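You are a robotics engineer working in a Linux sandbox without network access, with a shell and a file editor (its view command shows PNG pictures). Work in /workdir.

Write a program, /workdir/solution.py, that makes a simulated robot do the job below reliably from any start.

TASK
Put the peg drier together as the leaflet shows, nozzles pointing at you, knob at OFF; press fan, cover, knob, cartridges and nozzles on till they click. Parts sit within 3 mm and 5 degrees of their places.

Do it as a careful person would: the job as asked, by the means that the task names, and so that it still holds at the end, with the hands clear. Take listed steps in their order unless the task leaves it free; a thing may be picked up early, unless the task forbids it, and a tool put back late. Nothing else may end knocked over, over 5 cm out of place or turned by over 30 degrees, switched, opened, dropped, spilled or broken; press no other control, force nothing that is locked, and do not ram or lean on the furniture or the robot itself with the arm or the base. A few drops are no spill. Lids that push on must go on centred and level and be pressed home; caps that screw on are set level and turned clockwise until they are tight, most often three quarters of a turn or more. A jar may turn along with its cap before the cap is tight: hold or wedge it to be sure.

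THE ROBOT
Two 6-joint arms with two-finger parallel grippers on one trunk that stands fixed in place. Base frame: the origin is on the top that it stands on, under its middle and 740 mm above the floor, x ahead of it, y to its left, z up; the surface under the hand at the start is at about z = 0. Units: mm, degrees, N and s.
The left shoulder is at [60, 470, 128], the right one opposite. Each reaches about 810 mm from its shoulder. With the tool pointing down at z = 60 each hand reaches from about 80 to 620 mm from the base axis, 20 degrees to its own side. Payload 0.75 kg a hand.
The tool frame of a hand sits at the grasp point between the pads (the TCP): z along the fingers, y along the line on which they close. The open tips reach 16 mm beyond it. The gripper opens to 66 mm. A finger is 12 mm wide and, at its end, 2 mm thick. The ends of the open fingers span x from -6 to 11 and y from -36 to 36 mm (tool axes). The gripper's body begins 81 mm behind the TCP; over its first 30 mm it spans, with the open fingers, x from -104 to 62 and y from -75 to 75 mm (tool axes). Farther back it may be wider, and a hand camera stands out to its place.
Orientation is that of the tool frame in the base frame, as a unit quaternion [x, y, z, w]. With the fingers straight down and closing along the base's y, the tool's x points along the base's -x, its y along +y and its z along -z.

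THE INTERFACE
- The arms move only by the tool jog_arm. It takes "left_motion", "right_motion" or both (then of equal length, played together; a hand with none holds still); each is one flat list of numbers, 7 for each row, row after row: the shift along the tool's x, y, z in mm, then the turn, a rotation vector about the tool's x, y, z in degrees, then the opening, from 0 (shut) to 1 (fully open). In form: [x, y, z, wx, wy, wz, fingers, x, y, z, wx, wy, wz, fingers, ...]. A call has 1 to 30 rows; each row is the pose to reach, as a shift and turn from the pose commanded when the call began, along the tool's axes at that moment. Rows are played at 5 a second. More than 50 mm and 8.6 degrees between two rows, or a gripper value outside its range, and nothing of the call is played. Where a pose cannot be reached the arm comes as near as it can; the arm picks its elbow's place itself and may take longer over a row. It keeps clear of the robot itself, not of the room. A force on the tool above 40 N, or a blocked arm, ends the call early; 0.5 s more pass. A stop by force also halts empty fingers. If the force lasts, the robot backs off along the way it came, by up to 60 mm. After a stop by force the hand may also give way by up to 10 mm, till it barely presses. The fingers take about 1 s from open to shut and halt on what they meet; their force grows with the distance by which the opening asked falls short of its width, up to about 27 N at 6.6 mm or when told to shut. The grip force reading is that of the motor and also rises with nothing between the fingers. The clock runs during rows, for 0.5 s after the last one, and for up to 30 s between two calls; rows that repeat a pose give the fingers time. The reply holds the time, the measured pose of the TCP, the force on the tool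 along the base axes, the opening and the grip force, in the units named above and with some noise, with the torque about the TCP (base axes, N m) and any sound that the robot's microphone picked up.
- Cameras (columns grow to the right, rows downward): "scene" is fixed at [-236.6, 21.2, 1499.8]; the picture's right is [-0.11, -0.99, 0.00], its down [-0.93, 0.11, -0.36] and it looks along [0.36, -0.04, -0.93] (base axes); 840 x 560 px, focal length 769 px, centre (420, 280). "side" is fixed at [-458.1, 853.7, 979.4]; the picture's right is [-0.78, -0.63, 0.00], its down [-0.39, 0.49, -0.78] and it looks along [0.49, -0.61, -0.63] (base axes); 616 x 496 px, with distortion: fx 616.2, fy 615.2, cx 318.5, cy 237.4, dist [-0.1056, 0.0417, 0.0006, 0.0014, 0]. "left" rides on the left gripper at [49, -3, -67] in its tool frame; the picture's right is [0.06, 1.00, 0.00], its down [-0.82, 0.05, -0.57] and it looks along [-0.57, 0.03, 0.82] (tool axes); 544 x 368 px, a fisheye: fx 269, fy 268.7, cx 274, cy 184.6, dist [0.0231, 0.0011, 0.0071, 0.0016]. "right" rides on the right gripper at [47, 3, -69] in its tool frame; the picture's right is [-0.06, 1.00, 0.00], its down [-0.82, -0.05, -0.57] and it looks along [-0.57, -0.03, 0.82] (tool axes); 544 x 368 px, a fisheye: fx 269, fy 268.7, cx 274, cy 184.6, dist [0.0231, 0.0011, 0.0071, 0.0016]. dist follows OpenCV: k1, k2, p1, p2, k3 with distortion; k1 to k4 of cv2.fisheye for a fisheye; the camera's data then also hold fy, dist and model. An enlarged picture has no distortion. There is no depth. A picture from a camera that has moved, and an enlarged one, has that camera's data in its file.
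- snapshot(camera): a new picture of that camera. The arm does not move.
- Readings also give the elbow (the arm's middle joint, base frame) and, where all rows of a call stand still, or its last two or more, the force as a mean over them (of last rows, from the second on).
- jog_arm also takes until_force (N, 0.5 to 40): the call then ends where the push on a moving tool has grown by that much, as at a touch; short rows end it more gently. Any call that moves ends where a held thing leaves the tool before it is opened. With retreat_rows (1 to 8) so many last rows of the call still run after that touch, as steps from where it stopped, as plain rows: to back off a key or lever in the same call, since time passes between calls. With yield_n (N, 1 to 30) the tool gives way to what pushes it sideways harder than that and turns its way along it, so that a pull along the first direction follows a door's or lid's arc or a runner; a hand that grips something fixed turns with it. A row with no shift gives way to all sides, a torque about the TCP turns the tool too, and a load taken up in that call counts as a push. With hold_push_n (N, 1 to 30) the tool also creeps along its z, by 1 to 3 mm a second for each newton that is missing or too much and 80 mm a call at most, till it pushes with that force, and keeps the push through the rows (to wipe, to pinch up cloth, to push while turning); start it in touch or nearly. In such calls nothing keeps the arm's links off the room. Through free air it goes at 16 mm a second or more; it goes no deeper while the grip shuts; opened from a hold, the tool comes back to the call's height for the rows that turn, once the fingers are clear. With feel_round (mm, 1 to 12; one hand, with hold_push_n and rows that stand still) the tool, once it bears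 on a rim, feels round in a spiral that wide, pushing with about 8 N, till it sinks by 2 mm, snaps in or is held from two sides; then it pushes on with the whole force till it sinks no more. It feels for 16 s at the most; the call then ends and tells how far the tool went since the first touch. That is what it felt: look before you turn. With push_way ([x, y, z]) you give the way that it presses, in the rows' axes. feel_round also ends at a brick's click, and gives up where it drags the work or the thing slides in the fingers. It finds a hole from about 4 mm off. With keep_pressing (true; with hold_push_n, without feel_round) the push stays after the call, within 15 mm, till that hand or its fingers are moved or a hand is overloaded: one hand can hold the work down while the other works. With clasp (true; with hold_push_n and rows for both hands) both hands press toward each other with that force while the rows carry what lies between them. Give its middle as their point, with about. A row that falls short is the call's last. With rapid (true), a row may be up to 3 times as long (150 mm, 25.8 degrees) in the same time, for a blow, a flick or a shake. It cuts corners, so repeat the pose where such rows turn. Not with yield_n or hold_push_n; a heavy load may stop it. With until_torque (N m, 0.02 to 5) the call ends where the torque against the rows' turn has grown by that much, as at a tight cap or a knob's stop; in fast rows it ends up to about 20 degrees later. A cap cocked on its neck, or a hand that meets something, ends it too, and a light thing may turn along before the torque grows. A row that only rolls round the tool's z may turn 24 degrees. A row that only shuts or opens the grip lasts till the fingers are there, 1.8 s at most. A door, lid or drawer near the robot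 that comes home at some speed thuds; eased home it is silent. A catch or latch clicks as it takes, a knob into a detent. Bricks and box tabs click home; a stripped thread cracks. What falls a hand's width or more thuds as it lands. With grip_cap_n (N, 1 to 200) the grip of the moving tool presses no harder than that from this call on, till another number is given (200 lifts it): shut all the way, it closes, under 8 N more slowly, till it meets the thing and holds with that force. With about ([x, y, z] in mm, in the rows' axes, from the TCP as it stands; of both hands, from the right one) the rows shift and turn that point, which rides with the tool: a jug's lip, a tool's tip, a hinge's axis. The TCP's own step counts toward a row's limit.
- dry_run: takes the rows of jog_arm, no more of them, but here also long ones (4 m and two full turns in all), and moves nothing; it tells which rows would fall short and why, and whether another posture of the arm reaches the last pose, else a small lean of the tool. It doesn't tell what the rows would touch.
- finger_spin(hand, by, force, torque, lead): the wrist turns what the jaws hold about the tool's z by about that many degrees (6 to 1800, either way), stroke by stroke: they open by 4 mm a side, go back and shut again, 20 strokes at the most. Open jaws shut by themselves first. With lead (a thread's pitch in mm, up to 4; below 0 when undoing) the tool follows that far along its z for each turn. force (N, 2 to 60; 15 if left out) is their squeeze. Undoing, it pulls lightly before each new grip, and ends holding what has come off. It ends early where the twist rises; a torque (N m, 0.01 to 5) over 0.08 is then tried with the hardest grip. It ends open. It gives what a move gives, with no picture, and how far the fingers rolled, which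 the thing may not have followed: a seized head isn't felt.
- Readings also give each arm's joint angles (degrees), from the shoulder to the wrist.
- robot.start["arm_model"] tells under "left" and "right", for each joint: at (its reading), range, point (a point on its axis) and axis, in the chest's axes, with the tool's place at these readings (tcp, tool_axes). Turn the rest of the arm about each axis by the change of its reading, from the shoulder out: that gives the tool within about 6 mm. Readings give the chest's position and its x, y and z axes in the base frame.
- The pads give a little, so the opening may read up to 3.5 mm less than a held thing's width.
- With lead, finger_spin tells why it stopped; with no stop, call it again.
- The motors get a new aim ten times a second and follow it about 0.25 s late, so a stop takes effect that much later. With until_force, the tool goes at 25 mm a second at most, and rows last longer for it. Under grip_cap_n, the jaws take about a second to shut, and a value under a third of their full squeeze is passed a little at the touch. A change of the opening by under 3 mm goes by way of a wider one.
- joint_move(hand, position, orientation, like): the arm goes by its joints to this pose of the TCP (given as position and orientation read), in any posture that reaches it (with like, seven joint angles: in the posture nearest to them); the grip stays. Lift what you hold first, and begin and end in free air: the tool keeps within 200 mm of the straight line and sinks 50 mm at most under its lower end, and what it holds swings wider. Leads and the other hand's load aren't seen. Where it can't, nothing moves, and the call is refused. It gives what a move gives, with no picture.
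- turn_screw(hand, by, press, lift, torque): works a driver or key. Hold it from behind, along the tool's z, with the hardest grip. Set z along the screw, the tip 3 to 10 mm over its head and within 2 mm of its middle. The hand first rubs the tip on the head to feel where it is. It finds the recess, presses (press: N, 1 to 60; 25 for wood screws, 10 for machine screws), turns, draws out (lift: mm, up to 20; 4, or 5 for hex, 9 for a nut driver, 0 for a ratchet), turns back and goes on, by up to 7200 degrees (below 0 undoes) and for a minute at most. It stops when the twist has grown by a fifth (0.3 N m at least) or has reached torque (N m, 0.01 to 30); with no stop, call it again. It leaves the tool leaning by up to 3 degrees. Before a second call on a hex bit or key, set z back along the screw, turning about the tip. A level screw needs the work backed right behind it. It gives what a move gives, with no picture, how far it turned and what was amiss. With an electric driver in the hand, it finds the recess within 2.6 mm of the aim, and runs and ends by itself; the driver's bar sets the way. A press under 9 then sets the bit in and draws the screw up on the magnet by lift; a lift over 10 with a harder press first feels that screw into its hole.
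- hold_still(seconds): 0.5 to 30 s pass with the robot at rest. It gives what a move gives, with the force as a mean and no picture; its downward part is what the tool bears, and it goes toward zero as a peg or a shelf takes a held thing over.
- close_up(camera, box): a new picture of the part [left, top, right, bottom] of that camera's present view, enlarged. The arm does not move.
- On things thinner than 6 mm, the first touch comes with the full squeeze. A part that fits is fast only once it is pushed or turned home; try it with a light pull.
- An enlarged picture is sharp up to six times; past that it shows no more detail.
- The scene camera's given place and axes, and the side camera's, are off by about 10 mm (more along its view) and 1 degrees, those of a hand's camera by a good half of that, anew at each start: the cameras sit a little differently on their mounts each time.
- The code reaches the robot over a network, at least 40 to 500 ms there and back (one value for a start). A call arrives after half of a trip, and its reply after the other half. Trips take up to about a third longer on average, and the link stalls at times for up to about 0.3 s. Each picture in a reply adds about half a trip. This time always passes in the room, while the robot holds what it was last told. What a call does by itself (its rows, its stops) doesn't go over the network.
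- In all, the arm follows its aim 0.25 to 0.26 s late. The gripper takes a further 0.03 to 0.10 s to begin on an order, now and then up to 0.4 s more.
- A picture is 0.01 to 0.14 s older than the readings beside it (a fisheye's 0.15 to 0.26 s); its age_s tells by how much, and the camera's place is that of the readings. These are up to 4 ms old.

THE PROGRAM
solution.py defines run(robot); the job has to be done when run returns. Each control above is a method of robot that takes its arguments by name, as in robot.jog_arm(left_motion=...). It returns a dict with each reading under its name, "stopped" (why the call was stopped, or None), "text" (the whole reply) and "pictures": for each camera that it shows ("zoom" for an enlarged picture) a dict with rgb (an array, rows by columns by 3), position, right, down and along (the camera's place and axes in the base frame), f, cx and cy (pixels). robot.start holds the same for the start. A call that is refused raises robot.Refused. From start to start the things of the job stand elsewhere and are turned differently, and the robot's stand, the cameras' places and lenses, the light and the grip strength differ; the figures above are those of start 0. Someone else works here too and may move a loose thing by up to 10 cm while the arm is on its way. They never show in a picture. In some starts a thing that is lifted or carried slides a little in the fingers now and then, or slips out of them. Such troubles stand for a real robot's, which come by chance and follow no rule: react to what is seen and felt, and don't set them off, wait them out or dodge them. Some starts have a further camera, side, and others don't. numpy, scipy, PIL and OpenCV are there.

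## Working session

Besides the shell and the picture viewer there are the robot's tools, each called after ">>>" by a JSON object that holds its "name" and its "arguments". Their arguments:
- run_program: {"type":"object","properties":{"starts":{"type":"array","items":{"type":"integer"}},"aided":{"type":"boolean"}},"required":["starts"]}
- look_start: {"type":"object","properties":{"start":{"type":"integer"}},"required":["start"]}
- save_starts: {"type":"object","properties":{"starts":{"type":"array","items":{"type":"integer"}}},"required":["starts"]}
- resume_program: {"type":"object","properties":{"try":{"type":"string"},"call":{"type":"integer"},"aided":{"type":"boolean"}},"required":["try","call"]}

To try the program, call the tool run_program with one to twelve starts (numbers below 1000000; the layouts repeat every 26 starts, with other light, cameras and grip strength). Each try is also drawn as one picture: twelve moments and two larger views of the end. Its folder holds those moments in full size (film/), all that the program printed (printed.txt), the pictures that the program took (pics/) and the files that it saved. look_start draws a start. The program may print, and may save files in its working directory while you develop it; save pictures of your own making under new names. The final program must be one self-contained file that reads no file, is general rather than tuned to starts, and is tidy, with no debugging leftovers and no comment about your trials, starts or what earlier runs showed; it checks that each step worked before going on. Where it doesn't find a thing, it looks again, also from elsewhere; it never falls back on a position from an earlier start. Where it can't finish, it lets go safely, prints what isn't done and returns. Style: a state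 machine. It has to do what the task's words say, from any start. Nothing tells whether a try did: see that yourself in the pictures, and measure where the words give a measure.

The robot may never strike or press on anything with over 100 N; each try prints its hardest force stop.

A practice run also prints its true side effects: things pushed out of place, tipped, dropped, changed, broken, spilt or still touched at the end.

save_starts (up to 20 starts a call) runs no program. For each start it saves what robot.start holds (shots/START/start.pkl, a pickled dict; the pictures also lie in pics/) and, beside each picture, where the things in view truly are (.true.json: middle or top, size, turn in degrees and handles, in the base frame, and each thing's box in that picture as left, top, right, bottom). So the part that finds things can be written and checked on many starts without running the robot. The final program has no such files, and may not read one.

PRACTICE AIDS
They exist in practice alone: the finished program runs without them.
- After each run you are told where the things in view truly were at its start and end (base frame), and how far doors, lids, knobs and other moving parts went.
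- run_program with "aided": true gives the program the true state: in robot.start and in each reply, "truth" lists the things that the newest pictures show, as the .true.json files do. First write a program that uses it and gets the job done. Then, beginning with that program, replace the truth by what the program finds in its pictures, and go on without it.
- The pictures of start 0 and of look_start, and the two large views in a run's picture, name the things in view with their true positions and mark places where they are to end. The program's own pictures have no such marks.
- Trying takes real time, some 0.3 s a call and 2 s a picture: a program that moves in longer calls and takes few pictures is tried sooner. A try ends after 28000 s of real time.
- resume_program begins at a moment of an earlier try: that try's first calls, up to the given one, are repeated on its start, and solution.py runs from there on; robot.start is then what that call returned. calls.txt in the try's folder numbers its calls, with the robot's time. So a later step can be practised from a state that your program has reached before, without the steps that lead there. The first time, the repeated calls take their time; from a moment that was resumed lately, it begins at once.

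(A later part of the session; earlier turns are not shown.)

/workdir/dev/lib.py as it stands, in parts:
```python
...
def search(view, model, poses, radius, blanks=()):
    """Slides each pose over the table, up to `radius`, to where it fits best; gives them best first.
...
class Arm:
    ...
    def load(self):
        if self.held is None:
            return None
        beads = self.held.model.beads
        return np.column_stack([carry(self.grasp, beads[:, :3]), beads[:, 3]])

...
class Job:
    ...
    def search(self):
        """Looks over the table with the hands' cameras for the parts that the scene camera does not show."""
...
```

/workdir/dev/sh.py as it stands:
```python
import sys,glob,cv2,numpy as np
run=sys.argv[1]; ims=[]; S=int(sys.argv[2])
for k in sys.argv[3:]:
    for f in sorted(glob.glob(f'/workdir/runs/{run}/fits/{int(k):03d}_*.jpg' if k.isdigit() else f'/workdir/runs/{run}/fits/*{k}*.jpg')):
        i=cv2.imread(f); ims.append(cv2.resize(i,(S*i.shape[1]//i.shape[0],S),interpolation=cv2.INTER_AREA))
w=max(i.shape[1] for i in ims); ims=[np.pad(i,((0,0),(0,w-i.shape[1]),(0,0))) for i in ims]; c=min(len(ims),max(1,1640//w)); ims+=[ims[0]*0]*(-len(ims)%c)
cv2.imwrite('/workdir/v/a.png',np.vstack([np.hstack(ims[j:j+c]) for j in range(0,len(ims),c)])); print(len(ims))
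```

```bash
cd /workdir; python - <<'E'
import re
L=open('runs/017_start0/log.txt').read().split('\n')
def show(a,b):
    on=False
    for l in L:
        m=re.search(r'#(\d+)',l)
        if m: n=int(m[1]); on=a<=n<=b
        if on and not l.startswith('      ease'): print(re.sub(r'\s+',' ',l)[:140])
show(518,541); show(644,662); show(838,862)
E
grep -A12 "^CHECK #7[0-9] \|^CHECK #80 " runs/017_start3/log.txt | cut -c1-140 | head -8; grep -B12 "heard: pop" runs/017_start3/log.txt | cut -c1-140
```

```text
 opening 28.5
LINE_UP #521 t=831
 fit 0523_measure_held_tube a=0.94 [-1.05 1.67 -0.78 0.7 0.38 1.01]
 fit 0524_measure_base_base a=1.00 [ 0.02 0.19 -0.17 -0.24 0.04 -0.04]
ENTER #525 t=838
PRESS #532 t=845
 press(3,) #533 miss [-2.56 2.33 -7.09] rot [0.11 0.9 0.17] h 7.7 off [-1.3 2.44] F [-3. 2. 1.]
 press(3,) #534 miss [ 0.76 -0.24 1.22] rot [-0.11 -0.16 0.14] h 1.9 off [-0.54 2.2 ] F [10. -8. 14.]
 press(3,) #535 miss [0. 0. 1.9] rot [-0.11 -0.16 0.14] h 1.9 off [-0.54 2.2 ] F [ 5. -5. 11.]
CHECK #535 t=850
 fit 0539_measure_base_base a=0.86 [ 1.36 -1.42 -2.05 -0.32 0.06 -0.19]
 fit 0540_check_tube a=0.86 [-0.04 0.68 3.33 -0.11 -0.35 0.26]
 SETBACK the tube does not sit in its place #540
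 truth-goal [-5.12 -0.52 0.92] yaw 82.5 tilt 0
RECOVER #540 t=856
ENTER #647 t=1044
PRESS #654 t=1051
 press(3,) #655 miss [-1.79 -1.74 -2.9 ] rot [0.02 0.54 0.08] h 13.4 off [-1.67 -2.23] F [3. 2. 5.]
 press(3,) #656 miss [-1.39 -1.22 -2.2 ] rot [0.03 0.54 0.08] h 4.2 off [-3.06 -3.45] F [ 8. 6. 12.]
 press(3,) #657 miss [1.21 0.89 4.12] rot [ 0.1 -0.29 0.18] h 4.1 off [-1.84 -2.56] F [ 7. 6. 16.]
 press(9,) #658 miss [-0.1 0. 4.12] rot [ 0.1 -0.29 0.18] h 4.1 off [-1.94 -2.56] F [-5. -4. 13.]
 press(15,) #659 miss [0.41 0.27 4.02] rot [ 0.09 -0.28 0.07] h 4.0 off [-1.53 -2.29] F [-2. -1. 16.]
 press(21,) #660 miss [0.1 0.1 3.92] rot [ 0.09 -0.28 0.07] h 3.9 off [-1.43 -2.19] F [ 8. 6. 27.]
 press(27,) #661 miss [-1.08 -0.49 3.6 ] rot [-0. -0.07 -0.03] h 3.6 off [-2.51 -2.68] F [-5. -3. 24.]
 press(-10,) #662 miss [3.2 2.39 4.39] rot [ 0.02 -0.8 -0.07] h 8.0 off [ 0.7 -0.29] F [ 2. 1. -6.]
 opening 28.4
LINE_UP #841 t=1318
 fit 0843_measure_held_tube a=0.95 [-0.53 1.04 -0.57 0.5 0.5 0.12]
 fit 0844_measure_base_base a=1.00 [ 1.37 -0.16 -0.14 -0. -0. -0.13]
ENTER #845 t=1326
PRESS #852 t=1332
 press(3,) #853 miss [-1.56 -2.03 -3.38] rot [-0.22 0.45 -0.45] h 13.4 off [-1.52 -0.83] F [-0. 1. 1.]
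 press(3,) #854 miss [-0.92 -2.14 -2.32] rot [-0.13 0.6 -0.21] h 4.1 off [-2.44 -2.97] F [3. 3. 6.]
 press(3,) #855 miss [1.08 1.43 1.85] rot [ 0.19 -0.02 -0.18] h 1.9 off [-1.36 -1.54] F [ 5. 4. 13.]
 press(3,) #856 miss [-0.13 0.19 1.86] rot [ 0.1 -0.09 -0.16] h 1.9 off [-1.49 -1.34] F [ 2. 2. 10.]
CHECK #856 t=1338
 fit 0860_measure_base_base a=0.85 [ 1.68 2.82 -0.36 -0.15 -0.13 -0.15]
 fit 0861_check_tube a=0.98 [-0.3 -0.07 3.45 0.12 -0.73 1.34]
 SETBACK the tube does not sit in its place #861
 truth-goal [-3.44 2.47 0.89] yaw 65.5 tilt 0
RECOVER #861 t=1344
CHECK #78 t=191
   ! time_s: 197.3 | heard: snap
   ! time_s: 199.4 | heard: pop
    fit 0082_measure_base_base a=0.94 [-4.7   7.28 -0.37 -0.11  0.13  1.38]
    fit 0083_check_fan a=0.00 [ 0. -0.  0. -0. -0. -0.]
    truth-goal [-16.82   8.5    6.97] yaw -115.4 tilt 31
PLAN #83 t=199
  == left filter [234. 339.  13.] tilt 0 lean 25 head 315.0 cost 0.8 seat [ 0. 45. -7.] cpu 0.2
PRESS #69 t=174
      press(3,) #70 miss [ 0.51 -0.57  6.87] rot [-0.12  0.47  0.02] h 12.4 off [ 0.01 -1.06] F [-4.  6. 12.]
      press(9,) #71 miss [0.51 0.1  7.1 ] rot [-0.12  0.47  0.02] h 12.5 off [ 0.51 -0.96] F [-8. 10. 14.]
      press(15,) #72 miss [0.03 0.4  6.86] rot [-0.1   0.22  0.13] h 12.4 off [ 0.55 -0.56] F [ 4. -6. 22.]
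      press(21,) #73 miss [-1.47  4.03 -6.96] rot [ 0.57 -1.05 -0.27] h -1.6 off [-0.93  3.47] F [ 2. -2. 16.]
      press(21,) #74 miss [ 0.87 -0.23 -4.01] rot [ 0.03 -0.29 -0.09] h -4.0 off [-0.06  3.24] F [ 15. -21.  18.]
      press(21,) #75 miss [ 0.1  -0.   -4.21] rot [ 0.03 -0.28 -0.09] h -4.2 off [0.05 3.24] F [ 9. -9. 16.]
      press(27,) #76 miss [-0.66  0.62 -5.83] rot [ 0.   -0.41 -0.13] h -5.8 off [-0.62  3.86] F [ 13. -18.  21.]
      press(27,) #77 miss [-0.87  0.49 -7.07] rot [ 0.02 -0.65  0.01] h -7.1 off [-1.49  4.35] F [  9. -11.  18.]
      press(-10,) #78 miss [ 0.65 -1.62  0.55] rot [0.12 0.25 0.2 ] h -6.5 off [-0.85  2.72] F [ 12. -18.  -3.]
CHECK #78 t=191
   ! time_s: 197.3 | heard: snap
   ! time_s: 199.4 | heard: pop
```

```bash
cd /workdir; cat > dev/pecks.py <<'E'
import sys,re,numpy as np
want=sys.argv[1]
for d in sys.argv[2:]:
    L=open(f'/workdir/runs/{d}/log.txt').read().split('\n'); st=''; cur=''
    for i,l in enumerate(L[:-1]):
        w=l.split()
        if l[0].isalpha(): st=w[0]
        if w[0]=='==': cur=w[2]; desc=f"{w[1][0].upper()} L{w[w.index('lean')+1]} H{w[w.index('head')+1][:-2]}"
        if cur!=want: continue
        if w[0]=='ENTER': print(f'\n{d[4:]} {w[1]} {desc}:',end=' ')
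        if w[0]=='fit' and st=='LINE_UP' and 'held' in w[1]: held=l[l.index('['):]
        if st=='ENTER' and w[0]=='ease':
            g=[np.array(x.split(),float) for x in re.findall(r'\[([^\]]*)\]',l)]; h=float(w[w.index('h')+1]); goal=h-g[0][2]
            if goal<dict(tray=2,filter=2,tube=22,cover=14,knob=5,cartridge=9,fan=15,nozzle=13)[want]: print(f'({g[2][0]:.1f},{g[2][1]:.1f})h{h:.1f}',end=' ')
        if w[0]=='CHECK': p=L[i-1] if 'press' in L[i-1] else L[i-2]; print('=> ',re.sub(r'\s+',' ',p[p.find(' h '):p.find('F')]),end=' ')
E
python dev/pecks.py tray 017_start0 017_start3 017_start2 017_start10;  python dev/pecks.py filter 017_start0 017_start3 017_start2 017_start10; python dev/pecks.py knob 017_start3 017_start2 017_start10; python dev/pecks.py cover 017_start3 017_start10;  python dev/pecks.py cartridge 017_start3 017_start2
```

```text
start0 #337 L L12 H270: (0.8,-0.8)h7.6 (0.9,-0.1)h7.4 (-0.1,-2.3)h2.0 =>   h 0.0 off [-0.23 -2.28]  
start0 #396 R L12 H270: (1.6,0.6)h8.0 (1.2,1.8)h8.1 (1.6,1.7)h8.2 (1.3,1.5)h8.0 (0.7,1.1)h7.7 (0.5,0.9)h7.8 
start0 #434 R L12 H270: (0.2,1.7)h7.6 (2.2,1.4)h7.8 (0.7,1.5)h7.5 (0.2,-0.9)h5.8 (0.0,0.5)h7.2 (-0.2,1.1)h7.2 (0.2,1.1)h7.6 (1.0,1.5)h7.1 (0.3,0.6)h7.2 
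start0 #487 R L12 H270: (0.9,1.2)h7.7 (0.2,-1.2)h1.4 =>   h -0.3 off [ 0.09 -1.22]  
start3 #274 L L12 H270: (0.1,-4.2)h8.8 (0.3,-1.7)h8.7 (0.2,-1.4)h8.8 (0.8,-0.8)h8.7 (0.7,-1.1)h8.7 (0.8,-0.8)h8.8 
start3 #317 L L12 H270: (0.9,-1.0)h9.0 (1.1,0.6)h7.2 (1.1,0.7)h6.9 (1.6,-0.5)h8.5 (1.3,-1.1)h8.6 (1.2,-1.0)h8.5 (1.1,0.3)h6.8 (0.9,-1.1)h8.3 (1.2,0.1)h6.2 
start3 #384 L L12 H270: (1.4,-0.4)h8.7 (0.8,1.3)h1.1 =>   h 0.5 off [0.86 1.51]  
start3 #436 R L12 H270: (-0.3,0.9)h1.8 =>   h 0.7 off [-0.58 0.71]  
start2 #377 L L12 H270: (0.8,-0.3)h7.9 (0.6,0.8)h7.8 (0.9,-1.4)h6.9 (0.7,-0.5)h7.7 (0.5,0.4)h7.8 (1.0,1.6)h7.6 
start2 #423 L L12 H270: (0.2,-1.7)h1.0 =>   h -0.2 off [ 0.37 -1.76]  
start2 #464 R L12 H270: (1.6,3.0)h7.4 (0.9,1.6)h7.3 (1.5,0.6)h7.3 (0.7,-0.1)h7.2 (1.0,1.6)h7.4 (0.0,1.6)h7.2 
start2 #511 R L12 H270: (-0.3,-0.1)h7.2 (-0.2,-1.0)h0.3 =>   h -0.8 off [-0.17 -0.97]  
start10 #466 R L12 H90: (0.2,-0.7)h0.6 =>   h 0.1 off [ 0.18 -0.73]  
start10 #492 L L12 H270: (1.2,-1.6)h1.1 =>   h 0.9 off [ 1.06 -1.33]  
start0 #99 L L25 H300: (0.7,-0.6)h5.0 (-0.3,-0.3)h4.9 (-0.9,-0.0)h4.9 (0.9,-0.3)h4.6 (-0.2,-0.4)h4.9 (0.2,-0.4)h4.8 
start0 #145 L L25 H300: (-0.5,-0.3)h5.1 (0.4,-1.5)h3.8 =>   h -5.9 off [-3.41 0.55]  
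start0 #195 R L12 H60: (1.1,-0.7)h0.4 =>   h -0.6 off [ 1.13 -0.28]  
start3 #95 L L25 H315: (7.4,-3.1)h17.0 (1.4,1.2)h3.0 =>   h 1.4 off [1.69 0.7 ]  
start2 #97 L L25 H210: (0.9,0.3)h5.3 (1.1,-0.8)h5.4 (0.5,0.5)h5.0 (-0.6,-0.9)h4.5 (-0.4,-0.8)h4.5 (-0.9,-0.1)h4.9 
start2 #143 L L25 H210: (0.9,0.2)h5.0 (0.6,-0.5)h4.7 (-0.8,0.5)h4.6 (-1.5,-1.0)h3.9 =>   h 2.4 off [-0.21 -1.8 ]  
start10 #230 L L12 H330: (2.5,-0.5)h5.1 (0.6,-1.9)h1.0 =>   h -1.8 off [ 0.47 -1.83]  
start10 #271 R L48 H120: (-0.5,-0.2)h-0.6 =>   h -0.9 off [-0.41 -0.32]  
start3 #234 R L0 H165: (-0.3,3.5)h12.6 (1.4,1.8)h8.3 (0.8,-0.5)h6.1 =>   h 1.1 off [ 0.42 -0.42]  
start2 #322 R L0 H285: (0.7,0.1)h11.2 (1.7,0.4)h10.6 (-0.4,2.1)h11.8 (1.4,-0.7)h11.2 (-0.2,1.4)h11.9 (1.5,-1.2)h5.6 =>   h 0.3 off [ 1.1 -1.59]  
start10 #388 R L0 H150: (1.3,0.6)h10.0 (0.4,-0.1)h4.4 =>   h 0.9 off [ 0.15 -0.8 ]  
start3 #130 R L12 H300: (0.8,1.1)h18.9 (0.1,-0.2)h10.3 =>   h 1.1 off [0.23 0.13]  
start10 #297 L L12 H195: (0.4,-1.1)h16.6 (1.1,0.1)h17.6 (1.5,0.8)h13.2 =>   h -1.4 off [-0.13 -1.26]  
start3 #164 R L25 H180: (-0.9,1.5)h9.7 =>   h 2.1 off [-0.83 1.35]  
start3 #189 R L0 H270: (0.1,1.0)h13.0 (0.2,0.9)h12.8 (1.1,1.8)h12.4 (0.9,1.8)h10.3 =>   h 0.8 off [1.07 1.64]  
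start2 #218 R L12 H0: (1.4,0.4)h12.8 (0.4,0.2)h12.6 (0.8,-0.5)h10.4 =>   h 2.3 off [ 0.59 -0.32]  
start2 #297 R L0 H90: (-0.5,0.5)h9.5 =>   h 0.9 off [-0.6 0.64]  
```

```bash
cd /workdir; ls runs/017_start0/fits | grep jpg | tr '\n' ' ' | sed 's/.jpg//g; s/measure_//g' | cut -c300-2600; python dev/sh.py 017_start0 400 97 98 393 394 523 524 539 540
```

```text
ght_fan 0067_held_fan 0068_base_base 0087_base_base 0088_check_fan 0090_sight_filter 0097_held_filter 0098_base_base 0143_held_filter 0144_base_base 0170_base_base 0171_check_filter 0184_survey 0186_sight_filter 0193_held_filter 0194_base_base 0203_base_base 0204_check_filter 0207_sight_cover 0215_held_cover 0216_base_base 0230_base_base 0231_check_cover 0235_sight_cartridge 0246_held_cartridge 0247_base_base 0258_base_base 0259_check_cartridge 0263_sight_cartridge 0274_held_cartridge 0275_base_base 0298_base_base 0299_check_cartridge 0302_sight_knob 0310_held_knob 0311_base_base 0323_base_base 0324_check_knob 0327_sight_tray 0335_held_tray 0336_base_base 0363_base_base 0364_check_tray 0367_sight_tray 0374_held_tray 0381_sight_tray 0386_sight_tray 0394_held_tray 0395_base_base 0432_held_tray 0433_base_base 0485_held_tray 0486_base_base 0507_base_base 0508_check_tray 0512_sight_tube 0523_held_tube 0524_base_base 0539_base_base 0540_check_tube 0552_survey 0554_sight_tube 0564_held_tube 0565_base_base 0580_base_base 0581_check_tube 0585_sight_tube 0596_held_tube 0597_base_base 0619_held_tube 0620_base_base 0635_base_base 0636_check_tube 0638_sight_tube 0645_held_tube 0646_base_base 0665_held_tube 0666_base_base 0690_held_tube 0691_base_base 0730_survey 0732_held_tube 0739_sight_tube 0741_sight_tube 0749_held_tube 0750_base_base 0796_held_tube 0797_base_base 0813_held_tube 0814_base_base 0828_base_base 0829_check_tube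 0832_sight_tube 0843_held_tube 0844_base_base 0860_base_base 0861_check_tube 0873_survey 0875_sight_tube 0882_held_tube 0883_base_base 0898_base_base 0899_check_tube 0901_sight_nozzle 0908_held_nozzle 0915_sight_nozzle 0918_sight_nozzle 0926_held_nozzle 0927_line_up_tube 0927_base_base 0940_base_base 0941_check_nozzle 0945_sight_nozzle 0953_held_nozzle 0954_line_up_tube 0954_base_base 0966_base_base 0967_check_nozzle 0969_sight_nozzle 0979_held_nozzle 0986_sight_nozzle 0989_sight_nozzle 0996_held_nozzle 0997_line_up_tube 0997_base_base 1011_base_base 1012_check_nozzle 1016_sight_nozzle 1023_held_nozzle 1024_line_up_tube 1024_base_base 1053_held_nozzle 1054_line_up_tube 1054_base_base 1064_base_base 1065_check_nozzle Traceback (most recent call last):
  File "/workdir/dev/sh.py", line 6, in <module>
    w=max(i.shape[1] for i in ims); ims=[np.pad(i,((0,0),(0,w-i.shape[1]),(0,0))) for i in ims]; c=min(len(ims),max(1,1640//w)); ims+=[ims[0]*0]*(-len(ims)%c)
ValueError: max() iterable argument is empty
```

```bash
cd /workdir; sed -i 's/{int(k):03d}/{int(k):04d}/' dev/sh.py; python dev/sh.py 017_start0 540 97 98 335 336 523 524
```

```text
6
```

View /workdir/v/a.png

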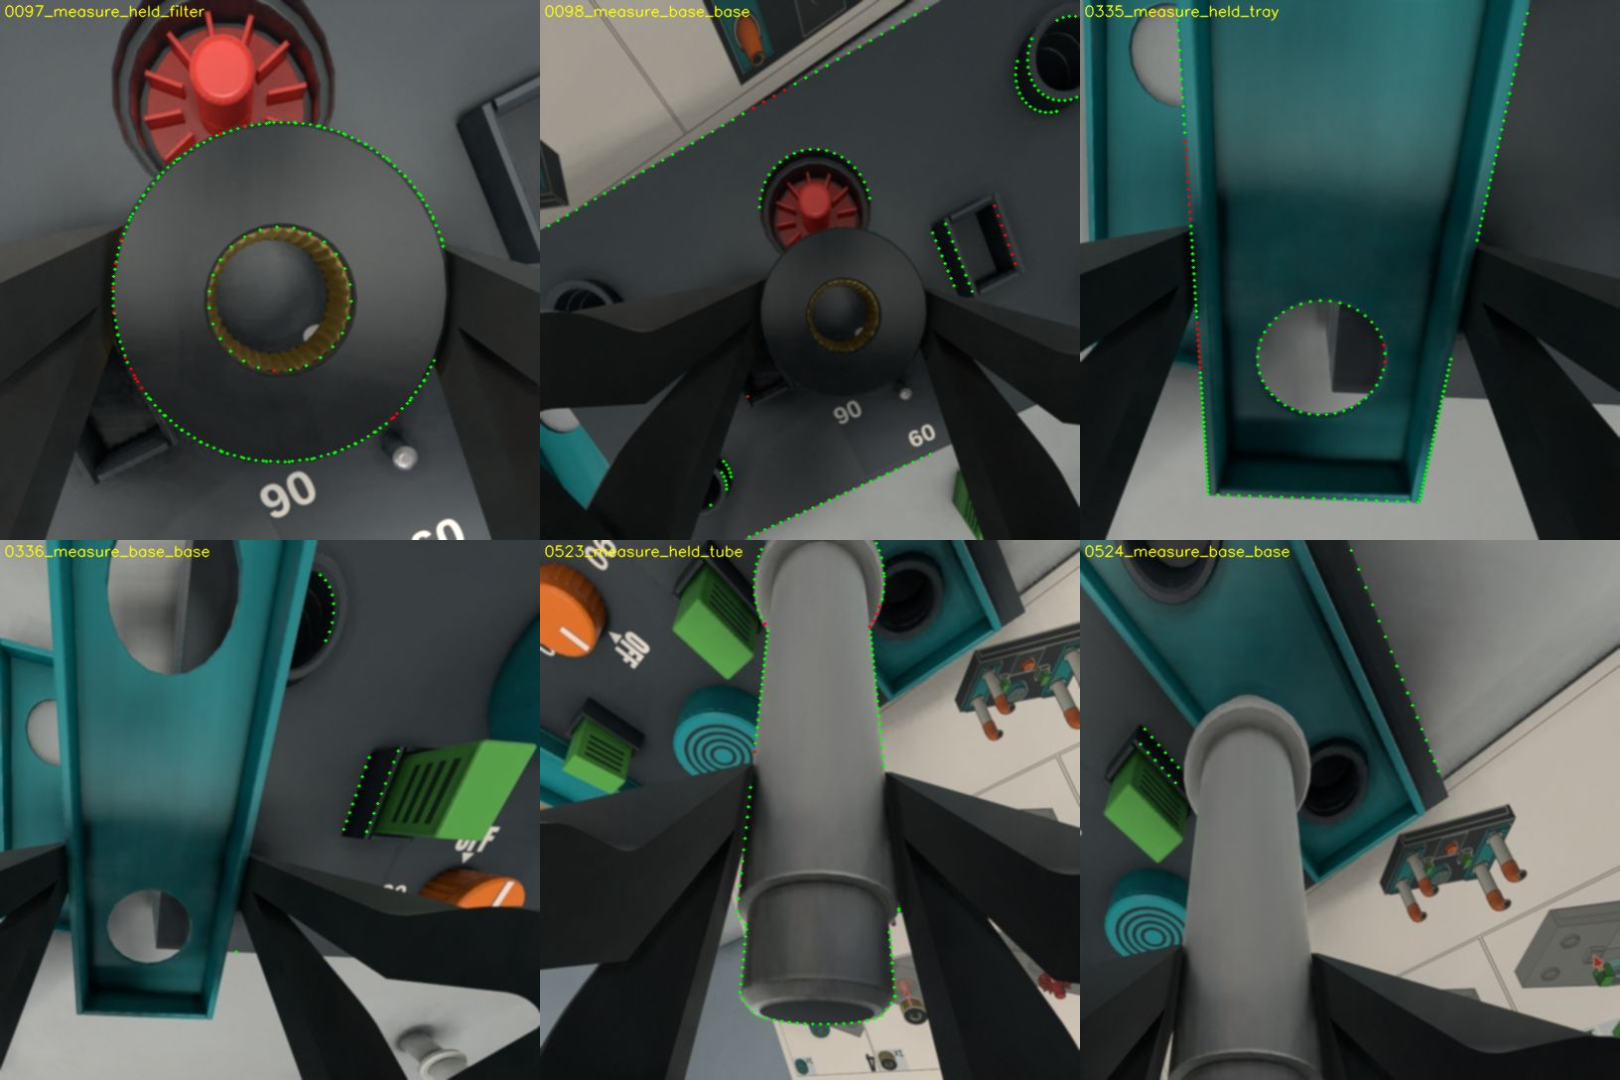

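```bash
cd /workdir; cat > dev/fitstat.py <<'E'
import sys,re,numpy as np
for d in sys.argv[2:]:
  for side in 'LR':
    print('##',d,side); st=''; first=False
    for l in open(f'/workdir/runs/{d}/log.txt'):
        w=l.split()
        if l[0].isalpha(): st=w[0]
        if w[0]=='==': s=w[1][0].upper(); desc=f"{w[2][:4]} L{w[w.index('lean')+1]:>3} H{w[w.index('head')+1][:-2]:>3}"
        if w[0]=='PICK': first=2
        if w[0]=='fit' and st=='LINE_UP' and s==side and first and int(w[1][:4])<int(sys.argv[1]):
            v=' '.join(f'{float(x):5.1f}' for x in l[l.index('[')+1:l.index(']')].split())
            if 'held' in w[1] and first==2: print(w[1][:4],desc,v,end=' | '); first=1
            elif 'base' in w[1]: print(v); first=0
E
python dev/fitstat.py 660 017_start0 017_start3 017_start2;  grep -A1 "^#335 \|^#336 \|^#523 " runs/017_start0/texts.txt; python - <<'E'
import pickle
for n in ('0335_measure_held_tray','0336_measure_base_base','0523_measure_held_tube'): d=pickle.load(open(f'/workdir/runs/017_start0/fits/{n}.pkl','rb')); print(d['f'],d['centre'])
E
```

```text
## 017_start0 L
0067 fan L 25 H  0   0.5   1.0  -0.4  -0.8  -0.5  -2.4 |   0.1   0.1   0.4  -0.1   0.1  -0.0
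0097 filt L 25 H300  -1.1   2.1   0.3  -1.4  -0.8  -2.8 |   0.1   0.1   0.2  -0.1  -0.1  -0.1
0246 cart L-12 H270   0.1   1.6  -1.0  -0.3  -0.6  -0.7 |   0.1   0.7   0.1  -0.3  -0.1  -0.1
0335 tray L 12 H270   0.3   1.7   0.1   0.2   0.3  -0.3 |   0.6  -0.3   0.3  -0.4   0.1   0.0
0523 tube L-25 H285  -1.1   1.7  -0.8   0.7   0.4   1.0 |   0.0   0.2  -0.2  -0.2   0.0  -0.0
0564 tube L 25 H 75   1.9   1.2   1.5  -0.1   0.1   0.4 |   0.2   0.1  -0.3   0.0  -0.1   0.2
## 017_start0 R
0193 filt L 12 H 60  -0.8   0.8  -0.3   1.7   2.7   1.6 |  -0.1  -0.3   0.0  -0.1  -0.1  -0.1
0215 cove L 12 H225   0.3   0.9  -0.4   0.0   0.8  -0.2 |  -0.0   0.1   0.3  -0.1  -0.1  -0.0
0274 cart L 25 H 90   1.6   0.8   0.3   0.8   5.5  -0.2 |  -0.1  -0.2   0.4   0.1  -0.1   0.0
0310 knob L  0 H 45   0.2   0.8   0.8  -0.9  -1.9   0.6 |   0.1  -0.0   0.4   0.2  -0.2   0.0
0394 tray L 12 H270  -1.3   0.8  -0.1   0.4   0.4   0.2 |  -0.0   0.3   0.3   0.3  -0.3  -0.1
0596 tube L-35 H 60  -1.8   0.9   1.1  -0.1   1.4  -0.9 |   1.1  -0.1  -1.9  -0.0  -0.5   0.1
0645 tube L-12 H 75   1.2   1.1  -0.6   0.8  -0.2   0.8 |   0.9   1.5  -2.7   0.6  -0.0   0.2
## 017_start3 L
0062 fan L 25 H300   0.9  -1.0  -0.6   0.8  -0.1   0.0 |   0.3   0.1   0.0   0.2  -0.1   0.1
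0093 filt L 25 H315   0.2  -1.1  -0.1  -0.6  -2.5  -1.6 |   0.0   0.2   0.1  -0.0  -0.0   0.1
0272 tray L 12 H270  -0.4  -1.2  -0.5   0.1   0.1   0.5 |   0.5  -0.1   0.2  -0.1  -0.0   0.2
0460 tube L-25 H240   1.1  -1.1  -1.0   0.0   0.3  -0.2 |  -0.3  -2.3  -1.8  -0.3   0.1  -0.1
0549 tube L 25 H 60  -0.9   1.1  -2.1  -1.6  -2.5  -3.6 |   2.5   1.0   5.3  -0.4  -0.1   0.1
0636 tube L 25 H135   1.7  -1.2   0.7  -0.0  -0.2  -0.3 |  -0.9   1.1   0.0   0.0  -0.0   0.1
## 017_start3 R
0128 cove L 12 H300   1.2  -1.0  -0.8   0.1   0.7   0.1 |  -0.1   0.2   0.5   0.1  -0.2   0.0
0162 cart L 25 H180   1.6  -0.9  -2.0  -0.2  -1.6  -0.4 |  -0.4   0.0  -0.1  -0.1  -0.1   0.0
0187 cart L  0 H270  -0.0  -1.0  -0.6   0.5  -0.2   0.1 |  -0.3  -0.1   0.1  -0.1  -0.1  -0.1
0232 knob L  0 H165   0.6  -1.0   1.2   0.7  -1.4  -0.5 |   0.2  -0.2   0.7  -0.3   0.0   0.1
0434 tray L 12 H270   1.1  -1.2   0.5   0.0   0.1   0.9 |   1.0   0.9  -0.5  -0.1  -0.5  -0.7
## 017_start2 L
0065 fan L 35 H 60   0.5   0.4  -0.5  -0.1   0.8  -2.2 |  -0.1   0.1   0.6  -0.3   0.1   0.0
0095 filt L 25 H210   0.0   1.2   0.0  -1.2  -0.7  -2.1 |   0.4   0.3   0.8  -0.1  -0.1   0.0
0375 tray L 12 H270  -1.6   1.2  -0.2   0.2   0.3   0.2 |   0.7   0.1   0.3  -0.4  -0.1   0.1
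## 017_start2 R
0191 cove L 12 H315  -0.2   0.9  -0.8   0.4   1.0  -0.0 |   0.0   0.5   0.5   0.1  -0.0   0.0
0216 cart L 12 H  0   2.7   0.9  -1.6  -0.1   0.3  -0.1 |   0.1   0.4   0.6   0.0   0.0   0.0
0295 cart L  0 H 90  -0.2   1.0  -0.0   0.8   0.3  -0.9 |  -0.2   0.1   0.3   0.1   0.2  -0.1
0320 knob L  0 H285   0.4   0.9   1.9   0.2  -0.9  -0.3 |   0.4   0.4   0.7  -0.1  -0.0   0.0
0462 tray L 12 H270  -0.9   0.8  -0.2   0.2   0.1  -0.1 |   0.0   0.2   0.6   0.1  -0.3  -0.1
0541 tube L-35 H330  -1.3   0.8   0.8   0.5   0.3  -0.6 |   0.0  -0.0   0.0   0.0   0.0   0.0
#335 close_up {'camera': 'left', 'box': [198, 0, 390, 308]}
1.45 times; it has an f, cx and cy of its own
#336 close_up {'camera': 'left', 'box': [153, 0, 524, 252]}
0.93 times; it has an f, cx and cy of its own
--
#523 close_up {'camera': 'left', 'box': [216, 0, 345, 306]}
1.53 times; it has an f, cx and cy of its own
390.8 [231.7 338.2]
250.7 [142.7 374.9]
411.2 [258.8 340.1]
```

```bash
cd /workdir; export OMP_NUM_THREADS=1; python - <<'E'
import pickle,glob,json,numpy as np
np.set_printoptions(precision=2,suppress=True,linewidth=200)
for r,ns in (('0',(97,193,310,335,394)),('3',(93,162,187,272,434)),('2',(95,320,375,462))):
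  for n in ns:
    f=glob.glob(f'/workdir/runs/017_start{r}/fits/{n:04d}_*.pkl')[0]; d=pickle.load(open(f,'rb')); print(r,f.split('/')[-1][:-4],'right',d['pose'][:3,0],'down',d['pose'][:3,1])
E
ls runs/017_start0/pics | sed -n '100,104p'; cat runs/017_start0/pics/$(ls runs/017_start0/pics | grep json | sed -n 60p) | head -c 600; for s in 0 2 3; do python - <<E
import pickle
p=pickle.load(open('/workdir/shots/$s/start.pkl','rb'))['pictures']
for h in ('left','right'): print({k:v for k,v in p[h].items() if k in('f','fy','cx','cy','dist')})
E
done
```

```text
0 0097_measure_held_filter right [-0.55 -0.84  0.02] down [-0.82  0.54  0.17]
0 0193_measure_held_filter right [ 0.99 -0.17 -0.02] down [-0.15 -0.91  0.39]
0 0310_measure_held_knob right [ 0.81  0.58 -0.  ] down [ 0.48 -0.67  0.57]
0 0335_measure_held_tray right [-0.06 -1.    0.01] down [-0.92  0.05  0.39]
0 0394_measure_held_tray right [-0.17 -0.99 -0.01] down [-0.91  0.15  0.39]
3 0093_measure_held_filter right [-0.96 -0.27  0.02] down [-0.27  0.95  0.16]
3 0162_measure_held_cartridge right [ 0.99 -0.1  -0.01] down [-0.1  -0.98  0.17]
3 0187_measure_held_cartridge right [-0.11 -0.99  0.01] down [-0.81  0.09  0.58]
3 0272_measure_held_tray right [ 0.01 -1.    0.01] down [-0.92 -0.01  0.39]
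3 0434_measure_held_tray right [-0.11 -0.99  0.  ] down [-0.91  0.1   0.4 ]
2 0095_measure_held_filter right [-0.56 -0.83  0.02] down [-0.81  0.56  0.18]
2 0320_measure_held_knob right [ 0.06 -1.    0.  ] down [-0.81 -0.05  0.59]
2 0375_measure_held_tray right [-0.07 -1.    0.  ] down [-0.92  0.06  0.4 ]
2 0462_measure_held_tray right [-0.19 -0.98 -0.01] down [-0.9   0.17  0.4 ]
1056_zoom.png
1071_zoom.json
1071_zoom.png
1072_zoom.json
1072_zoom.png
{"position": [130.0, 230.8, 166.9], "right": [0.8297, 0.5583, 0.0059], "down": [0.5521, -0.822, 0.1394], "along": [0.0827, -0.1125, -0.9903], "f": 647.0, "cx": 247.8, "cy": 543.0, "age_s": 0.187}{'f': 269.0, 'cx': 274.0, 'cy': 184.6, 'fy': 268.7, 'dist': array([0.0231, 0.0011, 0.0071, 0.0016])}
{'f': 269.0, 'cx': 274.0, 'cy': 184.6, 'fy': 268.7, 'dist': array([0.0231, 0.0011, 0.0071, 0.0016])}
{'f': 269.0, 'cx': 274.0, 'cy': 184.6, 'fy': 268.7, 'dist': array([0.0231, 0.0011, 0.0071, 0.0016])}
{'f': 269.0, 'cx': 274.0, 'cy': 184.6, 'fy': 268.7, 'dist': array([0.0231, 0.0011, 0.0071, 0.0016])}
{'f': 269.0, 'cx': 274.0, 'cy': 184.6, 'fy': 268.7, 'dist': array([0.0231, 0.0011, 0.0071, 0.0016])}
{'f': 269.0, 'cx': 274.0, 'cy': 184.6, 'fy': 268.7, 'dist': array([0.0231, 0.0011, 0.0071, 0.0016])}
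```

```bash
cd /workdir; wc -l src/*.py dev/*.py
```

```text
   153 src/a_geometry.py
   178 src/b_models.py
   250 src/c_vision.py
   386 src/d_arm.py
   191 src/e_survey.py
   295 src/f_plan.py
    35 src/g_calibration.py
   458 src/h_job.py
    19 dev/brief.py
    27 dev/dbg.py
     3 dev/ed.py
    39 dev/fake.py
    13 dev/fitstat.py
    78 dev/harness.py
    81 dev/k0.py
  1946 dev/lib.py
    23 dev/m1.py
    42 dev/m2.py
    51 dev/m3.py
    29 dev/m4.py
    25 dev/m5.py
    14 dev/m6.py
    25 dev/m7.py
    23 dev/m8.py
    14 dev/m9.py
    11 dev/p1.py
    23 dev/p2.py
    11 dev/p3.py
     7 dev/p4.py
    15 dev/pecks.py
    39 dev/plan_test.py
     7 dev/sh.py
    25 dev/t1.py
    38 dev/t10.py
    18 dev/t11.py
    42 dev/t2.py
    11 dev/t3.py
    22 dev/t4.py
    25 dev/t5.py
    14 dev/t6.py
    21 dev/t7.py
    47 dev/t8.py
    35 dev/t9.py
    77 dev/v0.py
   101 dev/x1.py
    26 dev/x2.py
    31 dev/x3.py
    35 dev/x4.py
  5079 total
```

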